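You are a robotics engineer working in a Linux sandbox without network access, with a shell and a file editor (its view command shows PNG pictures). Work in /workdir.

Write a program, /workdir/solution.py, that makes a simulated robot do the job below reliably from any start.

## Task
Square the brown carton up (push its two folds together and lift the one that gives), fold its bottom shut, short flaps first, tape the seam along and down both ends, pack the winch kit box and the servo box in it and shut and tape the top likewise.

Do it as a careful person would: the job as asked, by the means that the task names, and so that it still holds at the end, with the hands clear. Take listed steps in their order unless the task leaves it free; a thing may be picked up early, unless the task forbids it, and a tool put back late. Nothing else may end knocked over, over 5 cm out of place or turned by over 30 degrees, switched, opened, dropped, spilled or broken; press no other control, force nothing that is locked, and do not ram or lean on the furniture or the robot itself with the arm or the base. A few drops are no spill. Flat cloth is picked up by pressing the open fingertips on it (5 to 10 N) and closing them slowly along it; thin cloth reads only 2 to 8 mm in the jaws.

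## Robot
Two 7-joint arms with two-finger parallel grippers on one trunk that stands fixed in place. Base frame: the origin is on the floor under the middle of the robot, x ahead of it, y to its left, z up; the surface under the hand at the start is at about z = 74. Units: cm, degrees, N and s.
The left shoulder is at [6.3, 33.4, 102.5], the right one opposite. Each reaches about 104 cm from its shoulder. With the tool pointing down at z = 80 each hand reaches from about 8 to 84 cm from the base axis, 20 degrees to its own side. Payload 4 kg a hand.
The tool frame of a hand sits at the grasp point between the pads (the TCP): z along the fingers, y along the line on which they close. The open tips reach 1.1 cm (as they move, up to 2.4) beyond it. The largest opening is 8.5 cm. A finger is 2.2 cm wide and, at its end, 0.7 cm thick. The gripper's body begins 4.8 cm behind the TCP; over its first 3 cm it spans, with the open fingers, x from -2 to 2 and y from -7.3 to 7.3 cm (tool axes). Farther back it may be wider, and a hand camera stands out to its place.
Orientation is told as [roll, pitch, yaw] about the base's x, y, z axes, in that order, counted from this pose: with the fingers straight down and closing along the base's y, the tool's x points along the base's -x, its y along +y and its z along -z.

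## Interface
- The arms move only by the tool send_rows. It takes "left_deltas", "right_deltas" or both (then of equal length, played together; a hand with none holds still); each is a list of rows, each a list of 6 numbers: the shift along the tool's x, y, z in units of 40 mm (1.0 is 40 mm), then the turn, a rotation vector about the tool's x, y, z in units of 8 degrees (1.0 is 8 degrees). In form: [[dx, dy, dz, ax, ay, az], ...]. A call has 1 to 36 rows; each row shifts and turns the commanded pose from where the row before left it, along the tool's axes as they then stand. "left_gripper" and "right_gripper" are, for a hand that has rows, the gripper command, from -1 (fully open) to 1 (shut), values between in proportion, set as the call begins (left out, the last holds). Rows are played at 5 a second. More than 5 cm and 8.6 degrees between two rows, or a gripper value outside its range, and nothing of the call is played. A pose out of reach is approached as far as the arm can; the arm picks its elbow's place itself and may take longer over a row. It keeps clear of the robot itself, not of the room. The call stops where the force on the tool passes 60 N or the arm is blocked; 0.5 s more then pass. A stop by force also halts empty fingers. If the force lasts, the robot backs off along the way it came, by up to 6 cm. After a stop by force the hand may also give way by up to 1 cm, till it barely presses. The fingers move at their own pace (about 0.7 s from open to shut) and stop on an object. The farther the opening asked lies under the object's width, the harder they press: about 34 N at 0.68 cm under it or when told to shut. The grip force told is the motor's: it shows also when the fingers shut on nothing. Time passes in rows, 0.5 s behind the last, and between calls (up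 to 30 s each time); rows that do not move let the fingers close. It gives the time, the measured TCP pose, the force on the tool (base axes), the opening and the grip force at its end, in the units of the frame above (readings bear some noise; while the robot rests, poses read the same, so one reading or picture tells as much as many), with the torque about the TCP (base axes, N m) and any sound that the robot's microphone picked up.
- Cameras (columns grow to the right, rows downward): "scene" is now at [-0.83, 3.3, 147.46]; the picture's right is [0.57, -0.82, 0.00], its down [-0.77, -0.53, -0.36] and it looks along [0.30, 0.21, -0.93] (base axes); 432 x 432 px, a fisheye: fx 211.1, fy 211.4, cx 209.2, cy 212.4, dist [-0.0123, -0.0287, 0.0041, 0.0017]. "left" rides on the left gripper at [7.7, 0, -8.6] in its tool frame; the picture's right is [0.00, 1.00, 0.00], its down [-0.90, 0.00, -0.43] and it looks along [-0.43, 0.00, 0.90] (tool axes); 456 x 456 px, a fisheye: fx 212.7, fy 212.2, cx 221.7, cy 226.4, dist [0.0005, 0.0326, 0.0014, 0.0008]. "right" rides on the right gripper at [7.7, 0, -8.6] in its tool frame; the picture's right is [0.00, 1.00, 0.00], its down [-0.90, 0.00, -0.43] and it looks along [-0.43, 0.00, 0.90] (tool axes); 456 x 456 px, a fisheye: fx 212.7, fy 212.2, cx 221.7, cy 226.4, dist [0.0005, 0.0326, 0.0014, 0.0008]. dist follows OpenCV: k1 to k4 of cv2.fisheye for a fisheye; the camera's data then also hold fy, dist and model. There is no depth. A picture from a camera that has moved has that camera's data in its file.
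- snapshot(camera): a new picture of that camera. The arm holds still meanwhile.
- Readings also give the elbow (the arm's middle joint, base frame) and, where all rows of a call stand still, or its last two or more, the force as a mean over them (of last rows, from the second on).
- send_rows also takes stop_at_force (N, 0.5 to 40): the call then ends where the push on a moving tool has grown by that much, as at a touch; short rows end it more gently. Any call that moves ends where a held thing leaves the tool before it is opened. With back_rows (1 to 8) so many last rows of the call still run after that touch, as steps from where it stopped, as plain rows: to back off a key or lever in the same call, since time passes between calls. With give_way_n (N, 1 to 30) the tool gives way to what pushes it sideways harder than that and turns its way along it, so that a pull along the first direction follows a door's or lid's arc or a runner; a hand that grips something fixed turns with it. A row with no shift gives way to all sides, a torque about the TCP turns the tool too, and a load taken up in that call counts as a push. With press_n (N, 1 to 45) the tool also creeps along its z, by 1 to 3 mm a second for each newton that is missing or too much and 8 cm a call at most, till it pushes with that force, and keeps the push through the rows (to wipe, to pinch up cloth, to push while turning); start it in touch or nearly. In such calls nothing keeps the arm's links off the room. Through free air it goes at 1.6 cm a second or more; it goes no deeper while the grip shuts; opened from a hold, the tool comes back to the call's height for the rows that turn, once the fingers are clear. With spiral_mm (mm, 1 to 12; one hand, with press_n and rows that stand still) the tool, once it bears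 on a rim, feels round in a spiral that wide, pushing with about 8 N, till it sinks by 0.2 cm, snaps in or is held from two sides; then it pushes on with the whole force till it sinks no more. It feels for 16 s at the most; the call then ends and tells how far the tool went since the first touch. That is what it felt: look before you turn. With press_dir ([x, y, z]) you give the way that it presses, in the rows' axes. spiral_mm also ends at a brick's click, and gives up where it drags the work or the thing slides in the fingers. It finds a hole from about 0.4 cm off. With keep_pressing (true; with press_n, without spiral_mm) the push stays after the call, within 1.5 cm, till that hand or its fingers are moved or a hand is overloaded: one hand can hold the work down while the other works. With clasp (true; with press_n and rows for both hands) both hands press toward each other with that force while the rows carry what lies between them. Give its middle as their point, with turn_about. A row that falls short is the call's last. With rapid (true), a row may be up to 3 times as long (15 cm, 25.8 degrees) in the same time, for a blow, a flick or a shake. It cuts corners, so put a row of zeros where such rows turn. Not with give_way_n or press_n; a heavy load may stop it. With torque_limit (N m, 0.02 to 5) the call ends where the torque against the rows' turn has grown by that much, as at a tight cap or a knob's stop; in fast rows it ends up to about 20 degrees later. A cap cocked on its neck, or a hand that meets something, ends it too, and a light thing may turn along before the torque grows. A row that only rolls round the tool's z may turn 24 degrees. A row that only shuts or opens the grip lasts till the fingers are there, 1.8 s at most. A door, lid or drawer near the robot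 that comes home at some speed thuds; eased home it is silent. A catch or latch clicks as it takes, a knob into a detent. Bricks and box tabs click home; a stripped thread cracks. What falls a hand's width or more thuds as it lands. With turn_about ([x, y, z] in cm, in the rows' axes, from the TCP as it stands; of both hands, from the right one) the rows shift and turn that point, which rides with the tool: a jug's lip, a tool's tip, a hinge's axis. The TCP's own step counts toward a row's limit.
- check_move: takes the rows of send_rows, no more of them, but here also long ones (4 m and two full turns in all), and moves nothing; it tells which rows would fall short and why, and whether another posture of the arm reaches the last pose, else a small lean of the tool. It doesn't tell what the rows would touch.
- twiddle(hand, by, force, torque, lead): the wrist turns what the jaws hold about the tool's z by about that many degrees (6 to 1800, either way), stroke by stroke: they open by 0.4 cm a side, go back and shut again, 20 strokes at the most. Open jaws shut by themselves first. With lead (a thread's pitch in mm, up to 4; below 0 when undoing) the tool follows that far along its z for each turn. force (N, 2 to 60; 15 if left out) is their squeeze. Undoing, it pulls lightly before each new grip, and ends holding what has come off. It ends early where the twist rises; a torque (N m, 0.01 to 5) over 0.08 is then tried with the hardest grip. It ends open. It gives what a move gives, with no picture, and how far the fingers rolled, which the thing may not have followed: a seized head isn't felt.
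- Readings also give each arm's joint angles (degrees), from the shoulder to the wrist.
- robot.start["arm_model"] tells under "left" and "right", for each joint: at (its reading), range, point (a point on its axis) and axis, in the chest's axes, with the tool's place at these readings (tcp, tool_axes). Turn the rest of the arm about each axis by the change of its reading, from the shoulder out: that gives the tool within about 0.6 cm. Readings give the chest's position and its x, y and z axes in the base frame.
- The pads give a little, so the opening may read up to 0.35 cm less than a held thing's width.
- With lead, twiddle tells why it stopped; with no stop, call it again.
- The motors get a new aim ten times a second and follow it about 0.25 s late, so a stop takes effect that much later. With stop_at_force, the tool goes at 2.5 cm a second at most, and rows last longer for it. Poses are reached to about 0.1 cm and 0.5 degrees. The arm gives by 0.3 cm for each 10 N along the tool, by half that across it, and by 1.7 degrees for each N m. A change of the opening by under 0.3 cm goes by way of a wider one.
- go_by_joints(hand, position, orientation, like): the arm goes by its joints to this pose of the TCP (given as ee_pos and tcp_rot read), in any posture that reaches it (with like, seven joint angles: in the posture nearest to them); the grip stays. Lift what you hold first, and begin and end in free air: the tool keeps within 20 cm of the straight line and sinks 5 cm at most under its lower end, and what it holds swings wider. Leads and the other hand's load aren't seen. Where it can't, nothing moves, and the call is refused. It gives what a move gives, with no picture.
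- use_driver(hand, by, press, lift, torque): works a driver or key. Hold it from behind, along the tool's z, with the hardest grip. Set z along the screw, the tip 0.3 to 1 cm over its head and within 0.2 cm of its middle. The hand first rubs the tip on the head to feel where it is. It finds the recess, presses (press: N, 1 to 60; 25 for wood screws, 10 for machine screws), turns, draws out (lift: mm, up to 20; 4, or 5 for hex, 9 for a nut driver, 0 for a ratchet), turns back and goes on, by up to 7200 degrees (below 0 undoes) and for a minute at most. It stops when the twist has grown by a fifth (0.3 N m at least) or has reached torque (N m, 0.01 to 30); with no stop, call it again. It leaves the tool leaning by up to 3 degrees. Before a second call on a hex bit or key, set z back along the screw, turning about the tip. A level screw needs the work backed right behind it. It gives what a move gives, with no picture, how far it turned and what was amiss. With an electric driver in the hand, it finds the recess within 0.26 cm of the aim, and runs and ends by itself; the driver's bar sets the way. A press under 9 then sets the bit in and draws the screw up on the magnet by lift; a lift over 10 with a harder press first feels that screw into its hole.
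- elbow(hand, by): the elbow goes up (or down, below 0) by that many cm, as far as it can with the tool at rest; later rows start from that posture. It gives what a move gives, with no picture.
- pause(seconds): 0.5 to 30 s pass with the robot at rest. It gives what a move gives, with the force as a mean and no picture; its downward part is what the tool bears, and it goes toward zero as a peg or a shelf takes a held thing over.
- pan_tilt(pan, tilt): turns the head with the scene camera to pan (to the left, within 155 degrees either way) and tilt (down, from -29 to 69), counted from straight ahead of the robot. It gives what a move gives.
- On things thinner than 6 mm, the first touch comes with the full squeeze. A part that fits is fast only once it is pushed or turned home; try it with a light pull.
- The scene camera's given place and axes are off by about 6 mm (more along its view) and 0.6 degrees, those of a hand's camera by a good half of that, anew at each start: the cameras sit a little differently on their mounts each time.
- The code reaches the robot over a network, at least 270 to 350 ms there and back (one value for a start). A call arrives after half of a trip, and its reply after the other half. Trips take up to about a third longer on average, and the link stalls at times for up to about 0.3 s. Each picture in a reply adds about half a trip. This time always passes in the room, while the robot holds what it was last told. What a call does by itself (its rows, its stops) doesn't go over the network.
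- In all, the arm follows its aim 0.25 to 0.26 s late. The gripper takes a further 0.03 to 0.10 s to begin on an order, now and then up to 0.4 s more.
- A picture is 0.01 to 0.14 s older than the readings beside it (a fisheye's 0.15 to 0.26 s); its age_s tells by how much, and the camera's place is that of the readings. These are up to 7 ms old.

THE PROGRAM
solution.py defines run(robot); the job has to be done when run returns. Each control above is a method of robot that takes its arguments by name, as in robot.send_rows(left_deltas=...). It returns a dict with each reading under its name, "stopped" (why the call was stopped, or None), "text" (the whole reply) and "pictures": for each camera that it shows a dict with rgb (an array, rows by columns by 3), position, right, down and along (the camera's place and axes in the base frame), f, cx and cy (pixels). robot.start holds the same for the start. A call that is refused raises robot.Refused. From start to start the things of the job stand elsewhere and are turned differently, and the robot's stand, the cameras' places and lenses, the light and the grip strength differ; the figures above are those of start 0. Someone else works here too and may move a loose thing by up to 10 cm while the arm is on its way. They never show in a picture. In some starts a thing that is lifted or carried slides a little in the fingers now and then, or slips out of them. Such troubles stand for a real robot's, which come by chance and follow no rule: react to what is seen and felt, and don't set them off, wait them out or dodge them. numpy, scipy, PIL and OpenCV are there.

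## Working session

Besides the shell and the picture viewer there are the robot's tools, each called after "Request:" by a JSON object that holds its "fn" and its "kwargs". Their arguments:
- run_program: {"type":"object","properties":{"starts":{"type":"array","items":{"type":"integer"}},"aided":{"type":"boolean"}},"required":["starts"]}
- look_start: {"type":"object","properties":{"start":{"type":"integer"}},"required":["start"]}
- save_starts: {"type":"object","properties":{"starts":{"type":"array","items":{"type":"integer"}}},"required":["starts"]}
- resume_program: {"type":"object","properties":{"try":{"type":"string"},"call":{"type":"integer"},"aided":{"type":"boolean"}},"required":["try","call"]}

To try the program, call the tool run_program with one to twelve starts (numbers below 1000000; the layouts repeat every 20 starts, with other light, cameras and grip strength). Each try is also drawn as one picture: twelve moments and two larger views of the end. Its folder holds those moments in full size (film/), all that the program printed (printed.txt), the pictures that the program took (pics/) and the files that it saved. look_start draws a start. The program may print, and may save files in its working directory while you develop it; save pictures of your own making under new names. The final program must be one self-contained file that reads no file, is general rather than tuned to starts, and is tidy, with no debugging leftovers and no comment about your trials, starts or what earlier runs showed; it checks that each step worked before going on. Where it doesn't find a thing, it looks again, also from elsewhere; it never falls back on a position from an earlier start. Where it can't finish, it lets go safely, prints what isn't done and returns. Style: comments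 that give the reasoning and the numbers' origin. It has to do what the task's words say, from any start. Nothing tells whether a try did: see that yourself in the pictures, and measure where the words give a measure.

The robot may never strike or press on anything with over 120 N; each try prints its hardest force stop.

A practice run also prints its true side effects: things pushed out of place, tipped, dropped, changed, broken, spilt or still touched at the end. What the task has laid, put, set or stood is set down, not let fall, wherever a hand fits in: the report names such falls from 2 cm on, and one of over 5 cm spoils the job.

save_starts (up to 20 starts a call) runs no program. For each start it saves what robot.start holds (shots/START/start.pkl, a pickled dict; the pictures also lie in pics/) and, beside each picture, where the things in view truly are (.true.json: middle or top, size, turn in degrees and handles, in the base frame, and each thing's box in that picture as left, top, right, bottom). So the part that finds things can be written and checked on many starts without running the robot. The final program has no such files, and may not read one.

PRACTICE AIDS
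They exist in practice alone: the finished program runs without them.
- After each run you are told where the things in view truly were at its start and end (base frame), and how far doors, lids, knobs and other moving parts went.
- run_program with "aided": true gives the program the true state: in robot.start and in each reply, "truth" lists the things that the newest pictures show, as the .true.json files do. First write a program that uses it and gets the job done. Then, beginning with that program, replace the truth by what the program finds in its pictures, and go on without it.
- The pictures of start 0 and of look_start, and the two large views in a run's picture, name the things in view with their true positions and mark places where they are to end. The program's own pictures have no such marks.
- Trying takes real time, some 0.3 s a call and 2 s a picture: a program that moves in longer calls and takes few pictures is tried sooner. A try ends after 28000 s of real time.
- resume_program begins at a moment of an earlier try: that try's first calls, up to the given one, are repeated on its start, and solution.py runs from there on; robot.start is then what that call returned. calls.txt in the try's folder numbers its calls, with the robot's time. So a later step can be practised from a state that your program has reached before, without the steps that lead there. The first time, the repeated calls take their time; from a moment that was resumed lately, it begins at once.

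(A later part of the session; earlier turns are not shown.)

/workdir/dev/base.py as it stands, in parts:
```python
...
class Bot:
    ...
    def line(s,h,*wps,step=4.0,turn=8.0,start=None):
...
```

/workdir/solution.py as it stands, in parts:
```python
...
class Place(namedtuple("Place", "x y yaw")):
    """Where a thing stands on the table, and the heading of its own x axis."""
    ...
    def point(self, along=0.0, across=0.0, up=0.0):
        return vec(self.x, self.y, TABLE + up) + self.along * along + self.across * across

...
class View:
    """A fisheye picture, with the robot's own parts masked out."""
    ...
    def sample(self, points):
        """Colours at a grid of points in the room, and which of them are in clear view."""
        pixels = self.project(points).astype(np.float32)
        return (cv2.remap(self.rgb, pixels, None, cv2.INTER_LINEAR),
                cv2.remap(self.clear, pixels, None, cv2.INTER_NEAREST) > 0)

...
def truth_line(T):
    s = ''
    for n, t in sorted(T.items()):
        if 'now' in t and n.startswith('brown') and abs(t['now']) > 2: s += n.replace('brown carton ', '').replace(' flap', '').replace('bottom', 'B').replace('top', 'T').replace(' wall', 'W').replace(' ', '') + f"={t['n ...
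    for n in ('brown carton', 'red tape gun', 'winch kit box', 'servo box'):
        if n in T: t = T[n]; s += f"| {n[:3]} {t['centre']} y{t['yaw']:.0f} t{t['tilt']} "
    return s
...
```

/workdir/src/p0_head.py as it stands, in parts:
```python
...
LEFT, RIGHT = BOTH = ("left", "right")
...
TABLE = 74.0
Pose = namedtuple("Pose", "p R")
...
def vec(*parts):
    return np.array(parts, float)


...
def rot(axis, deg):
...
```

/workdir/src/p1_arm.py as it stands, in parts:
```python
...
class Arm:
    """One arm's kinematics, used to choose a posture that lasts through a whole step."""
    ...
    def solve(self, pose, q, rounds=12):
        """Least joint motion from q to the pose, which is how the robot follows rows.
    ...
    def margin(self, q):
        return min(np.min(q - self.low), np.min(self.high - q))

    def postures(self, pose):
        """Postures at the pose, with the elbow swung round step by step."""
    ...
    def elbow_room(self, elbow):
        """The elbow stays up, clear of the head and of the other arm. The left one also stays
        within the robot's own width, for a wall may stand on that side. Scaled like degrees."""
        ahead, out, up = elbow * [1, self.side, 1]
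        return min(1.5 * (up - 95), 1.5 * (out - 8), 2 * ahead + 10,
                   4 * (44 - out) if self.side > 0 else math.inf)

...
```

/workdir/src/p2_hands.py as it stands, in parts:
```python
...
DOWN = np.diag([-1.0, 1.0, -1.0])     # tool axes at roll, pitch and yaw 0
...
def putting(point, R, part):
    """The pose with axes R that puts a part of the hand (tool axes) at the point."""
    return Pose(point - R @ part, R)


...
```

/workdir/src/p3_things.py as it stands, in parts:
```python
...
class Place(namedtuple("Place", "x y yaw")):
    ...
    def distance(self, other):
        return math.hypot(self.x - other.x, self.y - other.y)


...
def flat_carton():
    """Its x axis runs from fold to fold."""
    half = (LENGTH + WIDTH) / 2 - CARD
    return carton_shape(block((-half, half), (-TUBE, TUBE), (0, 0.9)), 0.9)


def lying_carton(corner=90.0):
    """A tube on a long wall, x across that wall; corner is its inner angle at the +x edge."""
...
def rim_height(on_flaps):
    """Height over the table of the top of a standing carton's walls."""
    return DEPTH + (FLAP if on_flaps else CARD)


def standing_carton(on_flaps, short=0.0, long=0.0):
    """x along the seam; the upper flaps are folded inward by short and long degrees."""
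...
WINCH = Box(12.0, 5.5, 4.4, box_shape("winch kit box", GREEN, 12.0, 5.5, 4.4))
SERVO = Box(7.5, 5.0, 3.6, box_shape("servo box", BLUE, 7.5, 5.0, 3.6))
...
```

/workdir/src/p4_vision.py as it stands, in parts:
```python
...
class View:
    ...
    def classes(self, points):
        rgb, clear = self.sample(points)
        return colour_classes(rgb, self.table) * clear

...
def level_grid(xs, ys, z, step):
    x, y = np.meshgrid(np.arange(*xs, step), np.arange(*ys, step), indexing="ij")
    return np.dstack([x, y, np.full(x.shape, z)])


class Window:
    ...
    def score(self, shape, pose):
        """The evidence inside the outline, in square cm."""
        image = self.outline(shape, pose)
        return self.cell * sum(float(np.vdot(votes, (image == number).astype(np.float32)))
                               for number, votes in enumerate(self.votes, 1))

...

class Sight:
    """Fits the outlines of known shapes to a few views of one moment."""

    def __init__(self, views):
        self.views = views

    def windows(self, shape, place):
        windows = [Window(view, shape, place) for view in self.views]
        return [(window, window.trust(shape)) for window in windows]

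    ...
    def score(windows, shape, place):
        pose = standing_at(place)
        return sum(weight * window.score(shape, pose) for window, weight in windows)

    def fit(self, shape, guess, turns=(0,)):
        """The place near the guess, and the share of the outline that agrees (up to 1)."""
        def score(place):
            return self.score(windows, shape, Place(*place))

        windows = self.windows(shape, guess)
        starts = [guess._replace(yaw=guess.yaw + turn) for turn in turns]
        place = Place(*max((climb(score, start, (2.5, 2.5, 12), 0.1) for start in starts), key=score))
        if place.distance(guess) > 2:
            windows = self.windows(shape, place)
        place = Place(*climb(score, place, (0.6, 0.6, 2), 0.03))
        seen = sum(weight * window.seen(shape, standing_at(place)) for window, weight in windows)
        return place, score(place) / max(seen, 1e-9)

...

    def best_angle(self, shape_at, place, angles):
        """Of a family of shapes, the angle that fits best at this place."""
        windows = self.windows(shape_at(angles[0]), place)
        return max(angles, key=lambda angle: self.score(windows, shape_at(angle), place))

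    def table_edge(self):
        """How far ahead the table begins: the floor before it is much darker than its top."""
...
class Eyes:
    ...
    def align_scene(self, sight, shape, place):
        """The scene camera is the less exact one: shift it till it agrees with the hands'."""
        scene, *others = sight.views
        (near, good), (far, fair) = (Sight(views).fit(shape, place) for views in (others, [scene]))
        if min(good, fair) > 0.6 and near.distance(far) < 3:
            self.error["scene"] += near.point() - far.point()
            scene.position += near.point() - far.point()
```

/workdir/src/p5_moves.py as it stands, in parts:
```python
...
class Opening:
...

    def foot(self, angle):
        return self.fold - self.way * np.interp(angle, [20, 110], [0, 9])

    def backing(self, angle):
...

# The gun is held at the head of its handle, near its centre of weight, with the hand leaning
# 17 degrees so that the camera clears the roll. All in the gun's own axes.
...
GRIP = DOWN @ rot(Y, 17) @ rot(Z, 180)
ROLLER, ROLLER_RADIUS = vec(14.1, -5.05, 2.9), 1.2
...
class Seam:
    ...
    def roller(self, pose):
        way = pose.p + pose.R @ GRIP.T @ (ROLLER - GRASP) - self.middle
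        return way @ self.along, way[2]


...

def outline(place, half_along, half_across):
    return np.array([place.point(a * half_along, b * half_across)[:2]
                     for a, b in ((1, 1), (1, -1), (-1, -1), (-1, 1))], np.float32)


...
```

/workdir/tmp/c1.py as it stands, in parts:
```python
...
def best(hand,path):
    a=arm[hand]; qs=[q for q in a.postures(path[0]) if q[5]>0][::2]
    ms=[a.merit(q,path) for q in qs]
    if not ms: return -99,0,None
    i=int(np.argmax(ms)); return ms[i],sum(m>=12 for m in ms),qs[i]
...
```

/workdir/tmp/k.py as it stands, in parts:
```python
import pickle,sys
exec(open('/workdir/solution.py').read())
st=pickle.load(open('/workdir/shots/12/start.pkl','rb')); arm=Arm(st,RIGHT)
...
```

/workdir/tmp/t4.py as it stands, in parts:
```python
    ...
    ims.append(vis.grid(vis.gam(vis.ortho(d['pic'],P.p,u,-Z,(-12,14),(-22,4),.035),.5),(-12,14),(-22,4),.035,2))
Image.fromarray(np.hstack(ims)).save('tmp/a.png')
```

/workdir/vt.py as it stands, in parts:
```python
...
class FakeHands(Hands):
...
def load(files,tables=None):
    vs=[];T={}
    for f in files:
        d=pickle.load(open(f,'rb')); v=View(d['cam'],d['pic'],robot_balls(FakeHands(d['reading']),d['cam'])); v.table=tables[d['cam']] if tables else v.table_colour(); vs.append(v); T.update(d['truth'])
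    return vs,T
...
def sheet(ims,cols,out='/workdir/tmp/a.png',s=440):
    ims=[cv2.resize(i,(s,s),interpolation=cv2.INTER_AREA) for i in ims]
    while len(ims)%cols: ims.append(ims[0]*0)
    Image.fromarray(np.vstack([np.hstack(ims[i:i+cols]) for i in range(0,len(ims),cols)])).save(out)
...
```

```bash
cd /workdir
python3 -c "
from PIL import Image
im=Image.open('runs/055_start12/film.png'); print(im.size)
im=Image.open('runs/055_start12/film/05_431s.png'); print(im.size)"; ls runs/058_start34/film
```

```text
(1280, 1000)
(640, 400)
00_0s.png
01_47s.png
02_69s.png
03_102s.png
04_134s.png
05_168s.png
06_206s.png
07_245s.png
08_313s.png
09_394s.png
10_424s.png
11_472s.png
```

View /workdir/runs/058_start34/film.png

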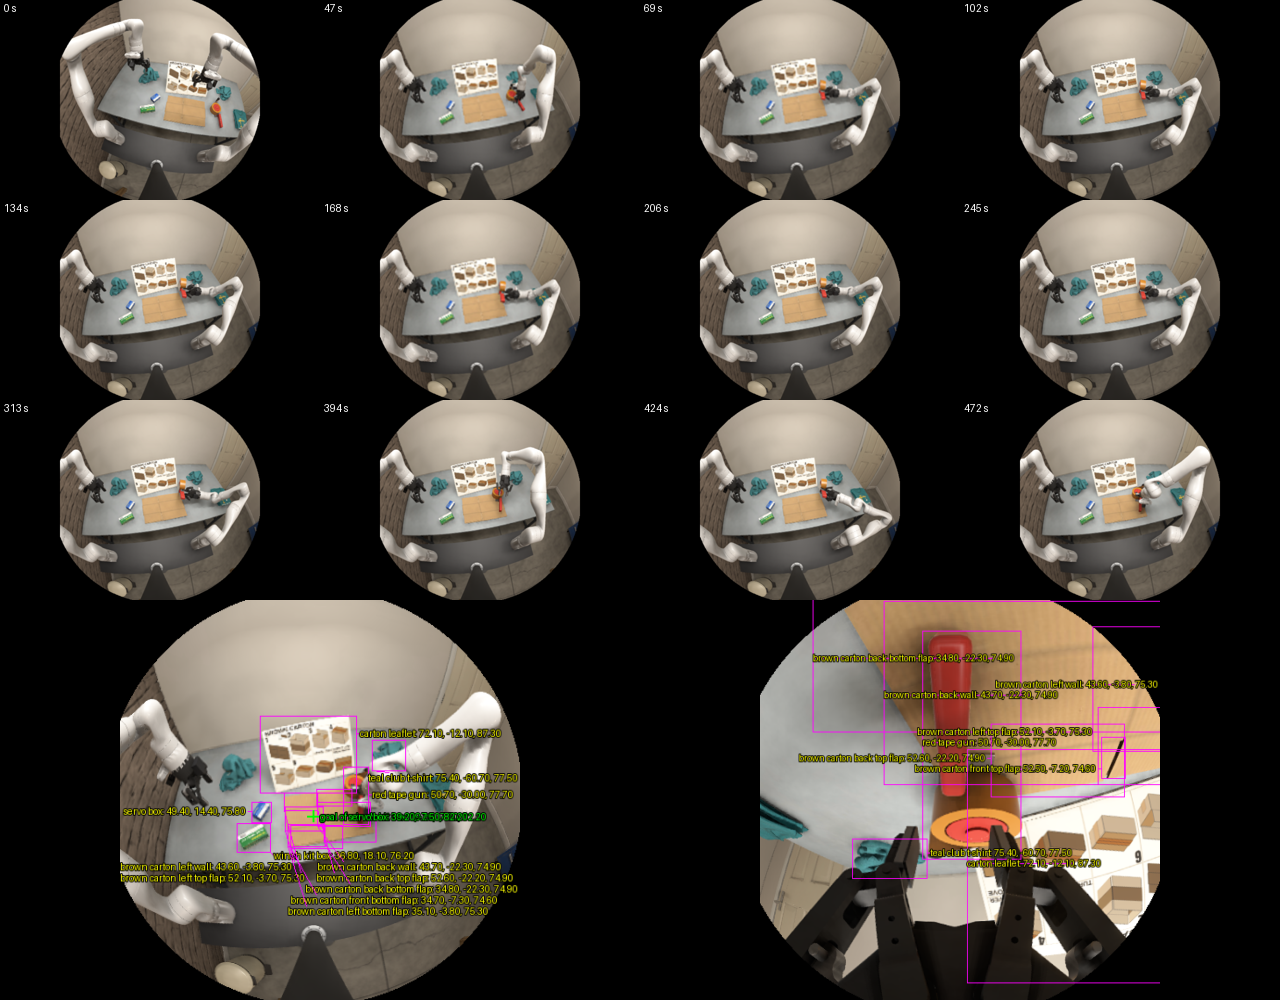

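```bash
cd /workdir && cat > tmp/g.py <<'E'
import pickle,glob
exec(open('/workdir/solution.py').read())
ims=[]
for f in ['runs/057_start26/v046__right.pkl','runs/057_start26/v007__right.pkl']:
    v=pickle.load(open(f,'rb')); t=v['truth']['red tape gun']; pl=Place(*t['centre'][:2],t['yaw'])
    view=View('right',v['pic'],[]); print(view.position-pl.point())
    for z in (0.4,):
        u,w=np.meshgrid(np.arange(-6,18,0.04),np.arange(8,-8,-0.04))
        P=pl.point(up=z)+u[...,None]*pl.along+w[...,None]*pl.across
        im=view.sample(P)[0].copy()
        for k in range(-6,18,2): cv2.line(im,(int((k+6)/.04),0),(int((k+6)/.04),12),(0,0,255)); cv2.putText(im,str(k),(int((k+6)/.04),26),0,.4,(0,0,255))
        for k in range(-8,8,2): cv2.line(im,(0,int((8-k)/.04)),(12,int((8-k)/.04)),(0,0,255)); cv2.putText(im,str(k),(14,int((8-k)/.04)),0,.4,(0,0,255))
        ims.append(im)
cv2.imwrite('tmp/a.png',np.hstack(ims)[...,::-1])
E
python3 tmp/g.py
```

```text
[ 4.9  -1.8  25.67]
[-7.53 -4.23 38.88]
```

View /workdir/tmp/a.png

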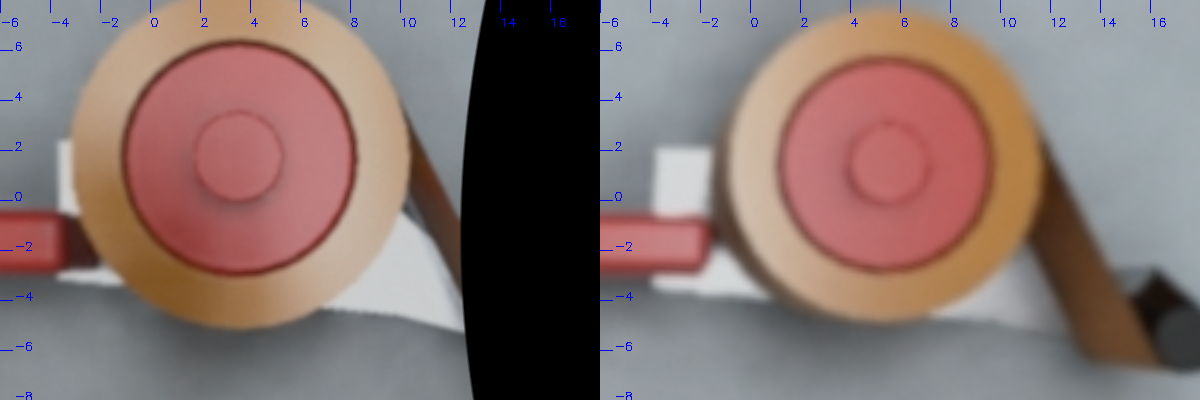

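```bash
cd /workdir
ls shots/0 shots/0/pics; python3 - <<'E'
import json,glob
for s in range(20):
    T={}
    for f in glob.glob(f'/workdir/shots/{s}/pics/*.true.json'):
        j=json.load(open(f)); j=j['things'] if isinstance(j,dict) else j
        for t in j: T[t['name']]=t
    print(s,' | '.join(f"{n[:14]} {t.get('centre',t.get('top'))} s{t.get('size')} y{t.get('yaw')}".replace(', ',',') for n,t in T.items() if not n.startswith(('brown','winch','servo'))))
E
```

```text
shots/0:
pics
start.pkl

shots/0/pics:
000_left.json
000_left.png
000_left.true.json
000_right.json
000_right.png
000_right.true.json
000_scene.json
000_scene.png
000_scene.true.json
0 teal club t-sh [85.1,33.1,77.8] sNone yNone | red tape gun [54.3,-36.1,76.9] s[30.7,12.5,5.8] y-14.0
1 teal club t-sh [80.1,33.1,77.8] sNone yNone
2 red tape gun [53.1,-48.4,76.9] s[30.7,12.5,5.8] y10.0 | teal club t-sh [85.1,23.2,77.8] sNone yNone | carton leaflet [88.2,-25.4,87.3] s[42.0,19.3,26.5] y-91.0
3 red tape gun [54.0,-55.6,76.9] s[30.7,12.5,5.8] y20.0
4 teal club t-sh [70.1,23.2,77.8] sNone yNone | carton leaflet [67.5,-18.5,87.3] s[42.0,19.3,26.5] y-90.0 | red tape gun [40.5,-51.5,76.9] s[30.7,12.5,5.8] y0.0
5 carton leaflet [77.2,-11.8,87.3] s[42.0,19.3,26.5] y-83.0 | red tape gun [43.3,-35.1,76.9] s[30.7,12.5,5.8] y14.0 | teal club t-sh [75.1,33.1,77.8] sNone yNone
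6 red tape gun [47.4,-53.1,76.9] s[30.7,12.5,5.8] y0.0 | carton leaflet [83.2,-34.8,87.3] s[42.0,19.3,26.5] y-97.0
7 carton leaflet [79.8,-26.2,87.3] s[42.0,19.3,26.5] y-86.0 | red tape gun [48.9,-51.4,76.9] s[30.7,12.5,5.8] y5.0 | teal club t-sh [80.1,23.2,77.8] sNone yNone
8 carton leaflet [78.7,-9.9,87.3] s[42.0,19.3,26.5] y-107.0 | teal club t-sh [75.1,33.2,77.8] sNone yNone | red tape gun [45.5,-45.9,76.9] s[30.7,12.5,5.8] y18.0
9 teal club t-sh [75.1,28.2,77.8] sNone yNone | red tape gun [44.6,-47.5,76.9] s[30.7,12.5,5.8] y24.0 | carton leaflet [78.7,-16.4,87.3] s[42.0,19.3,26.5] y-85.0
10 carton leaflet [68.3,-6.6,87.3] s[42.0,19.3,26.5] y-76.0 | teal club t-sh [70.1,33.2,77.8] sNone yNone | red tape gun [43.5,-43.2,76.9] s[30.7,12.5,5.8] y-4.0
11 carton leaflet [77.5,-13.5,87.3] s[42.0,19.3,26.5] y-90.0 | teal club t-sh [80.1,28.2,77.8] sNone yNone | red tape gun [50.5,-46.4,76.9] s[30.7,12.5,5.8] y0.0
12 carton leaflet [82.1,-16.5,87.3] s[42.0,19.3,26.5] y-84.0 | red tape gun [48.0,-48.9,76.9] s[30.7,12.5,5.8] y14.0 | teal club t-sh [80.1,28.1,77.8] sNone yNone
13 teal club t-sh [80.1,28.1,77.8] sNone yNone
14 carton leaflet [70.9,-12.9,87.3] s[42.0,19.3,26.5] y-84.0 | red tape gun [46.9,-45.5,76.9] s[30.7,12.5,5.8] y10.0 | teal club t-sh [75.1,28.2,77.8] sNone yNone
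15 red tape gun [45.6,-65.6,76.9] s[30.7,12.5,5.8] y5.0 | carton leaflet [73.7,-33.7,87.3] s[42.0,19.3,26.5] y-87.0 | teal club t-sh [75.4,-75.6,77.5] sNone yNone
16 red tape gun [47.3,-55.2,76.9] s[30.7,12.5,5.8] y-1.0 | carton leaflet [80.3,-29.5,87.3] s[42.0,19.3,26.5] y-101.0 | teal club t-sh [80.1,13.2,77.8] sNone yNone
17 carton leaflet [77.7,-10.1,87.3] s[42.0,19.3,26.5] y-99.0 | teal club t-sh [80.1,33.1,77.8] sNone yNone | red tape gun [53.7,-43.4,76.9] s[30.7,12.5,5.8] y4.0
18 teal club t-sh [70.1,23.2,77.8] sNone yNone | carton leaflet [69.9,-16.6,87.3] s[42.0,19.3,26.5] y-74.0 | red tape gun [42.9,-56.1,76.9] s[30.7,12.5,5.8] y13.0
19 red tape gun [57.4,-50.5,76.9] s[30.7,12.5,5.8] y-1.0 | carton leaflet [88.7,-24.4,87.3] s[42.0,19.3,26.5] y-81.0 | teal club t-sh [85.1,23.2,77.8] sNone yNone
```

```bash
cd /workdir && cat dry.py | head -70; grep -h "TRUE survey" runs/057*/log.txt | cut -c1-120 | head -3; python3 - <<'E'
import json,glob
for s in (1,13): print(glob.glob(f'/workdir/runs/*_start{s+20}'))
E
```

```text
"""dry run: kinematics only"""
import sys,glob,pickle,re,numpy as np
src=''.join(open(f).read() for f in sorted(glob.glob('/workdir/src/p[0-9]*.py')))
src=src.replace('raise Trouble(f"the {hand} hand cannot reach','print("   UNREACHABLE",f"the {hand} hand cannot reach').replace(') from None',')').replace('raise Trouble(','str(')
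exec(compile(src,'sol','exec'))
sys.path.insert(0,'/workdir/dev'); from lay import truth
class Fake:
    class Refused(Exception): pass
    def __init__(s,start):
        s.start=start; s.r=dict(start); s.arm={h:Arm(start,h) for h in BOTH}; s.r['stopped']=None; s.r['text']=''; s.t=0; s.worst={}; s.ev=[]
        s.q={h:vec(*start[h+'_joint angles']) for h in BOTH}; s.P={h:s.arm[h].forward(s.q[h])[0] for h in BOTH}
    def out(s):
        for h in BOTH:
            s.r[h+'_ee_pos']=s.P[h].p.tolist(); s.r[h+'_tcp_rot']=Rotation.from_matrix(s.P[h].R@DOWN).as_euler('xyz',degrees=True).tolist(); s.r[h+'_joint angles']=s.q[h].tolist(); s.r[h+'_wrist_force']=[0,0,0]
        return dict(s.r)
    def send_rows(s,**k):
        for h in BOTH:
            for row in k.get(h+'_deltas',[]):
                row=np.array(row); assert np.linalg.norm(row[:3])<1.25 and np.linalg.norm(row[3:])<1.075,row
                p,R=s.P[h]; s.P[h]=Pose(p+R@row[:3]*4,R@Rotation.from_rotvec(row[3:]*8,degrees=True).as_matrix())
                res=s.arm[h].solve(s.P[h],s.q[h],30)
                if res: s.q[h]=res[0]; m=s.arm[h].merit(res[0],[s.P[h]])
                else: m=-99
                if m<s.worst.get(h,(99,))[0]: s.worst[h]=(round(m),np.round(s.q[h]).astype(int).tolist())
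        s.t+=1+.2*max(len(k.get(h+'_deltas',[])) for h in BOTH); return s.out()
    def go_by_joints(s,hand,position,orientation,like):
        d=np.abs(vec(*like)-s.q[hand]).max(); s.t+=d/20+1; s.ev.append(f"{hand[0]}{d:.0f}"+('FLIP' if like[5]*s.q[hand][5]<0 else ''))
        s.q[hand]=vec(*like); s.P[hand]=Pose(vec(*position),Rotation.from_euler('xyz',orientation,degrees=True).as_matrix()@DOWN); return s.out()
    def pan_tilt(s,**k): return s.out()
def dry(n):
    T=truth(n); start=pickle.load(open(f'/workdir/shots/{n}/start.pkl','rb')); f=Fake(start); f.out(); f.start=f.r
    t=T['brown carton inside']; ef=heading(t['yaw']+90); c=vec(*t['top'])+ef*4.5-np.cross(Z,ef)*7.5
    tp=lambda t:Place(*t['centre'][:2],t['yaw'])
    known={'carton':Place(c[0],c[1],t['yaw']),'tape gun':tp(T['red tape gun']) if 'red tape gun' in T else Place(50,-42,-10),'winch kit box':tp(T['winch kit box']),'servo box':tp(T['servo box'])}
    edge={4:18,10:18,18:18,5:23,9:23,14:23,15:23,8:23,1:28,3:28,6:28,7:28,11:28,12:28,16:28,17:28}.get(n,33)
    job=Job.__new__(Job)
    class E:
        def __init__(s,*a): pass
        def look(s,*a): return s
        def align_scene(s,*a): pass
        def table_edge(s): return edge+1.5
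    globals()['Eyes']=E; job.__init__(f); job.find=lambda shape,guess,least,sight=None: guess or known[shape.name]
    job.free_spot=lambda box,zone: Place(job.bench.x-5+10*(box is SERVO),job.bench.y+36,0)
    out=[]
    for i,(name,step) in enumerate(job.steps()):
        f.worst={}; f.ev=[]; step(); bad={h[0]:w for h,w in f.worst.items() if w[0]<8}
        if bad or f.ev: out.append(f"{i}:{','.join(f.ev)}{bad or ''}".replace(' ',''))
    return f"{n} {job.bench.x:.0f},{job.bench.y:.0f} t={f.t:.0f} "+' '.join(out)
if __name__=='__main__':
    from multiprocessing import Pool
    with Pool() as p:
        for l in p.imap(dry,[int(a) for a in sys.argv[1:]] or range(20)): print(l)
TRUE survey | bro [47.6, 2.1, 74.2] y-105 t0 | red [48.9, -43.5, 76.9] y23 t0 | win [38.6, 22.6, 76.2] y123 t0 | ser [59
TRUE survey backW=178 | bro [49.7, -8.7, 74.2] y-98 t0 | red [53.1, -48.4, 76.9] y10 t0 | win [59.0, 20.4, 76.2] y9 t0 |
TRUE survey backW=178 | bro [50.9, -20.9, 74.2] y-94 t0 | red [54.0, -55.6, 76.9] y20 t0 | win [44.1, 13.4, 76.2] y13 t0
['/workdir/runs/057_start21']
['/workdir/runs/057_start33']
```

```bash
cd /workdir && cat > tmp/k2.py <<'E'
import pickle,sys,glob
exec(''.join(open(f).read() for f in sorted(glob.glob('/workdir/src/p[0-9]*.py'))))
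st=pickle.load(open('/workdir/shots/12/start.pkl','rb')); arm=Arm(st,RIGHT)
G={0:(54.3,-36.1,-14,33),1:(48.9,-43.5,23,28),2:(53.1,-48.4,10,33),3:(54,-55.6,20,28),4:(40.5,-51.5,0,18),5:(43.3,-35.1,14,23),6:(47.4,-53.1,0,28),9:(44.6,-47.5,24,23),10:(43.5,-43.2,-4,18),15:(45.6,-65.6,5,23),18:(42.9,-56.1,13,18),19:(57.4,-50.5,-1,33)}
def path(n,top,d,sy,near):
    x,y,yaw,edge=G[n]; gun=Place(x,y,yaw); c=Place(float(np.clip(edge+15.5,37,46)),max(-14,y+24),sy)
    grip=Pose(vec(-5.0,-1.7,3.5),DOWN@rot(Y,d)@rot(Z,180))
    def hp(s):
        A=rot(Z,s[3])@rot(Y,s[4])@rot(X,s[5]); return Pose(s[:3]-A@(ROLLER-grip.p),A@grip.R)
    p0=gun.point(*ROLLER); p1=vec(min(p0[0],c.x+18),max(p0[1],c.y-36),p0[2]); y1=np.interp(p1[1]-c.y,[-36,-28],[-40,-22])
    S=lambda s,up,sl: np.r_[c.point(s,0,top+up),sy,sl,90]
    K=[('above',np.r_[p0+16*Z,yaw,0,0]),('grasp',np.r_[p0,yaw,0,0]),('slid',np.r_[p1,y1,3,0]),('rolled',np.r_[p1,y1,20,70]),('lifted',np.r_[p1[:2]+[-3,4],TABLE+26,y1,45,85]),
       ('over',S(10,26-top,80)),('behind',S(15,6,80)),('far',S(12.5,-5.5,80)),('top',S(12,1.2,80)),('mid',S(-5,1.2,70)),('edge',S(-11,1.2,45)),('hop',S(-13,-1,near)),('low',S(-12.5,-5.5,near)),('cut',S(-12.5,-5.5,55)),('up',S(-15,8,60))]
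    out=[]
    for (_,a),(nm,b) in zip(K,K[1:]):
        k=int(max(np.abs(b-a)[:3].max()/5,np.abs(b-a)[3:].max()/12))+1
        out+=[(nm,hp(s)) for s in np.linspace(a,b,k+1)[1:]]
    return [('above',hp(K[0][1]))]+out
def ev(a):
    n,top,d,sy,near=a; P=path(*a); best=None
    for q0 in arm.postures(P[0][1]):
        q=q0; w=(25,'',q); j6=99
        for nm,p in P:
            r=arm.solve(p,q,20)
            if not r: w=(-99,nm,q); break
            q=r[0]; m=min(arm.margin(q),arm.elbow_room(r[1][3])); j6=min(j6,q[5])
            if m<w[0]: w=(m,nm,q)
        if best is None or w[0]>best[0][0]: best=(w,q0,j6)
    w,q0,j6=best
    return f"{n:2d} top{top} {w[0]:4.0f} {w[1]:7s} {np.round(w[2]).astype(int).tolist()} j6min {j6:.0f} q0 {np.round(q0).astype(int).tolist()}"
if __name__=='__main__':
    from multiprocessing import Pool
    d,sy,near=map(float,sys.argv[1:4])
    with Pool() as p:
        for l in p.imap(ev,[(n,top,d,sy,near) for n in G for top in (17.9,10.75)]): print(l)
E
nproc; time python3 tmp/k2.py 30 12 12
```

```text
2
 0 top17.9   16 hop     [-54, 74, -52, 129, -14, 69, 35] j6min 68 q0 [-16, 46, -17, 68, 6, 97, -15]
 0 top10.75   14 far     [-18, 88, -37, 60, -63, 103, -37] j6min 67 q0 [-11, 45, -7, 68, 0, 97, -10]
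 1 top17.9   13 hop     [-61, 79, -56, 132, -7, 69, 28] j6min 67 q0 [-26, 43, -31, 79, 30, 94, 13]
 1 top10.75   14 far     [-23, 88, -41, 67, -57, 100, -35] j6min 66 q0 [-20, 41, -21, 80, 25, 91, 18]
 2 top17.9   17 hop     [-58, 77, -55, 128, -10, 72, 30] j6min 70 q0 [-23, 48, -18, 64, 22, 99, 15]
 2 top10.75   13 far     [-20, 89, -39, 60, -61, 104, -38] j6min 70 q0 [-19, 47, -8, 65, 16, 97, 20]
 3 top17.9   13 hop     [-60, 77, -54, 132, -9, 69, 31] j6min 67 q0 [-27, 51, -18, 58, 30, 99, 30]
 3 top10.75   15 up      [-49, 61, -40, 130, -42, 91, 10] j6min 66 q0 [-23, 50, -8, 58, 23, 97, 34]
 4 top17.9    3 hop     [-73, 92, -65, 142, 7, 61, 8] j6min 61 q0 [-51, 42, -46, 89, 31, 93, -2]
 4 top10.75    4 up      [-61, 70, -50, 141, -36, 75, 4] j6min 59 q0 [-40, 36, -25, 90, 22, 88, 8]
 5 top17.9    3 hop     [-65, 93, -66, 142, 5, 55, 9] j6min 55 q0 [-32, 43, -52, 92, 29, 93, -14]
 5 top10.75    5 up      [-55, 72, -53, 140, -41, 70, 6] j6min 54 q0 [-22, 36, -32, 92, 20, 88, -3]
 6 top17.9   13 hop     [-63, 82, -60, 132, -5, 68, 23] j6min 67 q0 [-36, 44, -26, 73, 24, 96, 8]
 6 top10.75   14 far     [-22, 87, -37, 67, -61, 103, -33] j6min 67 q0 [-26, 42, -5, 74, 14, 93, 18]
 9 top17.9    5 hop     [-69, 86, -60, 140, 1, 62, 18] j6min 62 q0 [-37, 41, -40, 87, 36, 92, 13]
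 9 top10.75    7 up      [-60, 69, -51, 138, -37, 77, 3] j6min 60 q0 [-32, 38, -30, 87, 31, 89, 18]
10 top17.9    3 hop     [-73, 92, -65, 142, 7, 61, 8] j6min 61 q0 [-42, 43, -48, 89, 25, 93, -15]
10 top10.75    4 up      [-61, 70, -50, 141, -36, 75, 5] j6min 59 q0 [-32, 37, -27, 89, 16, 89, -4]
15 top17.9    5 hop     [-70, 90, -64, 140, 4, 63, 12] j6min 63 q0 [-49, 51, -34, 62, 39, 101, 22]
15 top10.75    6 up      [-56, 66, -45, 139, -38, 81, 9] j6min 60 q0 [-40, 48, -13, 63, 26, 96, 30]
18 top17.9    3 hop     [-70, 87, -60, 142, 3, 61, 16] j6min 61 q0 [-46, 42, -37, 82, 35, 93, 16]
18 top10.75    4 up      [-61, 71, -52, 141, -35, 74, 3] j6min 59 q0 [-41, 40, -26, 82, 30, 90, 21]
19 top17.9   10 above   [-20, 54, -6, 48, 12, 107, 14] j6min 72 q0 [-20, 54, -6, 48, 12, 107, 14]
19 top10.75   10 above   [-20, 54, -6, 48, 12, 107, 14] j6min 70 q0 [-20, 54, -6, 48, 12, 107, 14]
real	0m32.574s
user	0m47.065s
sys	0m0.274s
```

```bash
cd /workdir && mkdir -p old && cp -r src old/src_055 && python3 - <<'E'
import re
p='src/p5_moves.py'; s=open(p).read()
a=s.index("# The gun is held at the head"); b=s.index("def outline(")
s=s[:a]+'''# The gun is held at the head of its handle, as near to its roller as can be. Leaning over the
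# roll, the pads lie aslant and grip a longer piece of the handle; beyond 30 degrees the camera
# would touch the hub. All in the gun's own axes.
GRASP = vec(-5.0, -1.7, 3.5)
GRIP = DOWN @ rot(Y, 30) @ rot(Z, 180)
ROLLER, ROLLER_RADIUS = vec(14.1, -5.05, 2.9), 1.2
HANDLE = 2.2


def gun_axes(yaw, slope=0.0, roll=0.0):
    """It points down by slope; a roll of 90 degrees stands it upright, roller below."""
    return rot(Z, yaw) @ rot(Y, slope) @ rot(X, roll)


class HeldGun:
    """How the gun sits in the hand. A pose of the gun is that of its roller."""

    def __init__(self, slide=0.0, droop=0.0):
        self.axes = rot(Y, -droop) @ GRIP
        self.roller = self.axes.T @ (ROLLER - GRASP + slide * X)

    def hand(self, gun):
        return putting(gun.p, gun.R @ self.axes, self.roller)

    def gun(self, hand):
        return Pose(hand.p + hand.R @ self.roller, hand.R @ self.axes.T)


def raising(gun, bench):
    """Poses of the gun from lying flat to hanging on edge, to the right of the carton.

    Lifted flat, its weight would twist it between the pads with 0.3 N m, more than a weak grip
    bears. So its head stays on the table while it is drawn round, to bring the wrist within
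    reach, and rolled on edge.
    """
    flat = gun.point(*ROLLER)
    foot = vec(min(flat[0], bench.x + 16), bench.y - 35, TABLE)
    poses = [Pose(flat, gun_axes(gun.yaw))]
    for slope, roll in ((2, 0), (6, 18), (11, 36), (16, 54), (20, 70)):
        R = gun_axes(-36, slope, roll)
        lean = vec(R[2, 2], math.hypot(R[0, 2], R[1, 2]))
        # It bears on the corner of its side plate first, then on the roller's rim.
        poses.append(Pose(foot + (max(lean @ (2.9, 0.5), lean @ (2.4, 1.2)) - 0.1) * Z, R))
    return poses + [Pose(foot + vec(-3, 4, 26), gun_axes(-36, 45, 85))]


class Seam:
    """Poses of the upright gun at a shut carton; s runs along the seam, away from the robot."""

    def __init__(self, place, top):
        self.yaw, self.middle = place.yaw, place.point(up=top)
        self.along, self.across = place.along, place.across

    def pose(self, s, up, slope):
        return Pose(self.middle + self.along * s + Z * up, gun_axes(self.yaw, slope, 90))

    def where(self, gun):
        """The roller's s and its height over the carton's top."""
        return (gun.p - self.middle) @ self.along, gun.p[2] - self.middle[2]


'''+s[b:]
s=s.replace('''    def foot(self, angle):
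        return self.fold - self.way * np.interp(angle, [20, 110], [0, 9])
''','''    def foot(self, angle):
        return self.fold - self.way * np.interp(angle, [20, 110], [0, 9])
''')
open(p,'w').write(s)

p='src/p4_vision.py'; s=open(p).read()
s=s.replace('''class Sight:
    """Fits''','''# share: how much of the outline agrees with the views, up to 1; evidence: how much in all.
Fit = namedtuple("Fit", "place share evidence")


class Sight:
    """Fits''')
s=s.replace('''        """The place near the guess, and the share of the outline that agrees (up to 1)."""
''','''        """The best place near the guess."""
''')
s=s.replace("return place, score(place) / max(seen, 1e-9)","return Fit(place, score(place) / max(seen, 1e-9), score(place))")
a=s.index("    def best_angle("); b=s.index("    def table_edge(")
s=s[:a]+'''    def colour_inside(self, colour, carton):
        """The largest area of this colour that a view shows through the open carton's rim."""
        grid = level_grid((-10, 10), (-6.5, 6.5), rim_height(False), 0.25)
        points = grid @ rot(Z, carton.yaw).T + carton.point()
        return max(np.count_nonzero(view.classes(points) == colour) for view in self.views) / 16

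'''+s[b:]
s=s.replace('''        (near, good), (far, fair) = (Sight(views).fit(shape, place) for views in (others, [scene]))
        if min(good, fair) > 0.6 and near.distance(far) < 3:
            self.error["scene"] += near.point() - far.point()
            scene.position += near.point() - far.point()''','''        near, far = (Sight(views).fit(shape, place) for views in (others, [scene]))
        if min(near.share, far.share) > 0.6 and near.place.distance(far.place) < 3:
            self.error["scene"] += near.place.point() - far.place.point()
            scene.position += near.place.point() - far.place.point()''')
open(p,'w').write(s)
E
cat vt.py | head -40; ls runs/055_start12/v*.pkl | tr '\n' ' ' | sed 's#runs/055_start12/##g'
```

```text
"""offline vision test helpers"""
import sys,pickle,glob,time,types
import numpy as np,cv2
from PIL import Image
src=''.join(open(f).read() for f in sorted(glob.glob('/workdir/src/p[0-9]*.py')))+open('/workdir/src/hook.py').read()
exec(compile(src,'sol','exec'))
class FakeHands(Hands):
    def __init__(s,reading): s.reading=reading; s.arm={h:Arm(ARM0,h) for h in BOTH}
def load(files,tables=None):
    vs=[];T={}
    for f in files:
        d=pickle.load(open(f,'rb')); v=View(d['cam'],d['pic'],robot_balls(FakeHands(d['reading']),d['cam'])); v.table=tables[d['cam']] if tables else v.table_colour(); vs.append(v); T.update(d['truth'])
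    return vs,T
PAL=np.array([[255,0,255],[128,128,128],[255,255,255],[80,80,80],[30,30,30],[200,140,60],[255,0,0],[0,200,0],[0,0,255],[0,180,180]],np.uint8)
def cls(v): return PAL[colour_classes(v.rgb,v.table)*v.clear]
def draw(v,shape,place,im=None):
    im=v.rgb.copy() if im is None else im; P=standing_at(place)
    for _,faces in shape.parts:
        for f in faces:
            pts=np.vstack([np.linspace(a,b,8) for a,b in zip(f,np.roll(f,-1,0))])@P.R.T+P.p
            cv2.polylines(im,[np.rint(v.project(pts)*16).astype(np.int32)],True,(255,0,255),1,cv2.LINE_AA,4)
    return im
def sheet(ims,cols,out='/workdir/tmp/a.png',s=440):
    ims=[cv2.resize(i,(s,s),interpolation=cv2.INTER_AREA) for i in ims]
    while len(ims)%cols: ims.append(ims[0]*0)
    Image.fromarray(np.vstack([np.hstack(ims[i:i+cols]) for i in range(0,len(ims),cols)])).save(out)
def flat_truth(T):
    t=T['brown carton inside']; yaw=t['yaw']; ef=heading(yaw+90); el=np.cross(Z,ef); c=vec(*t['top'])+ef*4.5-el*7.5
    return Place(c[0],c[1],yaw)
def tp(t): return Place(*t['centre'][:2],t['yaw'])
def err(p,t,per=360): return f"{p.x-t.x:5.2f} {p.y-t.y:5.2f} {wrap(p.yaw-t.yaw,per):5.1f}"
v005_s00_scene.pkl v006_s00_left.pkl v007_s00_right.pkl v009_s01_scene.pkl v010_s01_left.pkl v011_s01_right.pkl v013_s02_scene.pkl v014_s02_left.pkl v015_s02_right.pkl v021_s02_scene.pkl v022_s02_left.pkl v023_s02_right.pkl v026_s03_scene.pkl v027_s03_left.pkl v028_s03_right.pkl v034_s03_scene.pkl v036_s03_scene.pkl v039_s03_scene.pkl v043_s03_scene.pkl v045_s03_scene.pkl v048_s03_scene.pkl v050_s03_scene.pkl v052_s03_scene.pkl v055_s03_scene.pkl v056_s03_left.pkl v057_s03_right.pkl v061_s04_scene.pkl v062_s04_left.pkl v063_s04_right.pkl v073_s04_scene.pkl v074_s04_left.pkl v075_s04_right.pkl v078_s05_scene.pkl v079_s05_left.pkl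 v080_s05_right.pkl v088_s05_scene.pkl v089_s05_left.pkl v090_s05_right.pkl v092_s06_scene.pkl v093_s06_left.pkl v094_s06_right.pkl v102_s06_scene.pkl v103_s06_left.pkl v104_s06_right.pkl v107_s07_scene.pkl v108_s07_left.pkl v109_s07_right.pkl v115_s07_scene.pkl v116_s07_left.pkl v117_s07_right.pkl v120_s08_scene.pkl v121_s08_right.pkl v127_s08_scene.pkl v128_s08_left.pkl v168_s08_scene.pkl v169_s08_left.pkl v170_s08_right.pkl v173_s09_scene.pkl v174_s09_left.pkl v175_s09_right.pkl v186_s09_scene.pkl v187_s09_left.pkl v188_s09_right.pkl v191_s10_scene.pkl v192_s10_left.pkl v193_s10_right.pkl v198_s10_scene.pkl v199_s10_left.pkl v200_s10_right.pkl v203_s11_scene.pkl v204_s11_left.pkl v209_s11_scene.pkl v210_s11_right.pkl v219_s11_scene.pkl v220_s11_left.pkl v221_s11_right.pkl v224_s12_scene.pkl v225_s12_left.pkl v230_s12_scene.pkl v231_s12_right.pkl v239_s12_scene.pkl v240_s12_left.pkl v241_s12_right.pkl v243_s13_scene.pkl v244_s13_left.pkl v245_s13_right.pkl v253_s13_scene.pkl v254_s13_left.pkl v255_s13_right.pkl v257_s14_scene.pkl v258_s14_left.pkl v259_s14_right.pkl v266_s14_scene.pkl v267_s14_left.pkl v268_s14_right.pkl v270_s15_scene.pkl v271_s15_left.pkl v272_s15_right.pkl v280_s15_scene.pkl v281_s15_left.pkl v282_s15_right.pkl v284_s16_scene.pkl v285_s16_left.pkl v286_s16_right.pkl v292_s16_scene.pkl v293_s16_left.pkl v294_s16_right.pkl v297_s17_scene.pkl v298_s17_right.pkl v304_s17_scene.pkl v305_s17_left.pkl v344_s17_scene.pkl v345_s17_left.pkl v346_s17_right.pkl 
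```

```bash
cd /workdir && cat > tmp/rec.py <<'E'
import sys; sys.path.insert(0,'/workdir')
from vt import *
def trip(run,step,which=-1):
    fs=sorted(glob.glob(f'/workdir/runs/{run}/v*_s{step:02d}_*.pkl')); T=[fs[i:i+3] for i in range(len(fs)-2) if 'scene' in fs[i] and 'left' in fs[i+1] and 'right' in fs[i+2]]
    return T[which] if T else None
def state(run,step): return pickle.load(open(f'/workdir/runs/{run}/state{step:02d}.pkl','rb'))
import types
m=sys.modules['sol']=types.ModuleType('sol'); m.Pose,m.Place,m.Shape,m.Box=Pose,Place,Shape,Box
def sight(run,step,which=-1):
    f=trip(run,step,which)
    if not f: return None,None
    try: st=state(run,step+1)
    except FileNotFoundError: st=state(run,step)
    vs,T=load(f,st['eyes'][1])
    for v,fn in zip(vs,f):
        rd=pickle.load(open(fn,'rb'))['reading']; e=st['eyes'][0][v.camera]
        v.position=v.position+(FakeHands(rd).pose(v.camera).R@e if v.camera in BOTH else e)
    return Sight(vs),st['job']['carton']
if __name__=='__main__':
  sq={0:flat_carton(),**{a:lying_carton(a) for a in (25,45,65,78,90,102)}}
  tests={2:sq,3:sq,4:{'ly':lying_carton(),'st':standing_carton(True)},5:{a:standing_carton(True,a) for a in (0,30,60,95)},
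       7:{a:standing_carton(True,95,a) for a in (0,25,45,65,90)},8:{a:standing_carton(True,95,a) for a in (0,25,45,65,78,90)},
       9:{'shut':standing_carton(True,90,90),'open':standing_carton(False)},17:{a:standing_carton(False,95,a) for a in (25,45,65,78,90)}}
  for run in ('055_start12','055_start4','055_start0'):
    for step,forms in tests.items():
        s,c=sight(run,step)
        if not s: continue
        t=time.time(); r={k:s.fit(f,c) for k,f in forms.items()}; top=max(f.evidence for f in r.values())
        print(run,step,' '.join(f"{k}:{f.evidence/top:.2f}/{f.share:.2f}" for k,f in r.items()),f'{time.time()-t:.1f}s')
  for step in (10,11,12):
    s,c=sight('055_start12',step); print(step,[[Sight([v]).colour_inside(b.shape.colour,c) for v in s.views] for b in (WINCH,SERVO)])
  s,c=sight('055_start12',8); s2,_=sight('055_start12',17); sheet([v.rgb for v in s.views+s2.views],3)
E
python3 tmp/rec.py
```

```text
055_start12 2 0:0.85/0.97 25:0.97/0.76 45:0.84/0.66 65:0.75/0.68 78:1.00/0.64 90:0.57/0.69 102:0.48/0.80 2.6s
055_start12 3 0:0.61/0.70 25:0.80/0.77 45:0.72/0.75 65:0.87/0.84 78:0.98/0.92 90:1.00/0.94 102:0.92/0.87 2.4s
055_start12 4 ly:0.66/0.61 st:1.00/0.94 0.7s
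055_start12 5 0:0.97/0.83 30:0.97/0.85 60:0.98/0.89 95:1.00/0.92 0.9s
055_start12 7 0:0.98/0.85 25:1.00/0.90 45:0.99/0.95 65:0.91/0.96 90:0.89/0.96 2.7s
055_start12 8 0:0.87/0.64 25:0.87/0.68 45:0.90/0.75 65:0.98/0.91 78:1.00/0.94 90:1.00/0.95 1.5s
055_start12 9 shut:1.00/0.93 open:0.96/0.90 0.9s
055_start12 17 25:0.82/0.62 45:0.89/0.74 65:0.98/0.88 78:0.99/0.91 90:1.00/0.92 1.4s
055_start4 2 0:1.00/0.94 25:0.94/0.67 45:0.65/0.43 65:0.63/0.49 78:0.50/0.46 90:0.46/0.58 102:0.44/0.46 3.3s
055_start4 3 0:0.51/0.58 25:0.70/0.69 45:0.69/0.69 65:0.87/0.83 78:0.96/0.89 90:1.00/0.93 102:0.92/0.87 2.7s
055_start4 4 ly:0.63/0.56 st:1.00/0.92 0.7s
055_start4 5 0:0.94/0.80 30:0.96/0.82 60:0.98/0.87 95:1.00/0.90 0.9s
055_start4 7 0:0.92/0.78 25:0.96/0.85 45:1.00/0.93 65:0.92/0.94 90:0.90/0.94 1.1s
055_start4 8 0:0.82/0.60 25:0.85/0.66 45:0.90/0.74 65:0.98/0.90 78:0.99/0.93 90:1.00/0.94 1.6s
055_start4 9 shut:1.00/0.83 open:0.99/0.83 1.1s
055_start0 2 0:1.00/0.94 25:1.00/0.77 45:0.82/0.63 65:0.60/0.61 78:0.44/0.59 90:0.47/0.62 102:0.53/0.58 3.1s
055_start0 3 0:0.54/0.60 25:0.73/0.72 45:0.72/0.72 65:0.88/0.84 78:0.97/0.90 90:1.00/0.92 102:0.92/0.85 1.9s
055_start0 4 ly:0.59/0.52 st:1.00/0.90 0.6s
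055_start0 5 0:0.95/0.78 30:0.96/0.80 60:0.98/0.85 95:1.00/0.88 1.1s
055_start0 7 0:0.95/0.78 25:0.98/0.84 45:1.00/0.91 65:0.92/0.91 90:0.90/0.92 1.3s
055_start0 8 0:0.79/0.59 25:0.83/0.65 45:0.88/0.73 65:0.98/0.88 78:1.00/0.91 90:1.00/0.92 1.9s
055_start0 9 shut:1.00/0.94 open:1.00/0.92 0.7s
10 [[np.float64(0.0), np.float64(0.0), np.float64(0.0)], [np.float64(0.0), np.float64(0.0), np.float64(0.0)]]
11 [[np.float64(43.9375), np.float64(0.0), np.float64(0.0)], [np.float64(0.0), np.float64(0.0), np.float64(0.0)]]
12 [[np.float64(12.125), np.float64(0.0), np.float64(0.0)], [np.float64(31.1875), np.float64(0.0), np.float64(0.0)]]
```

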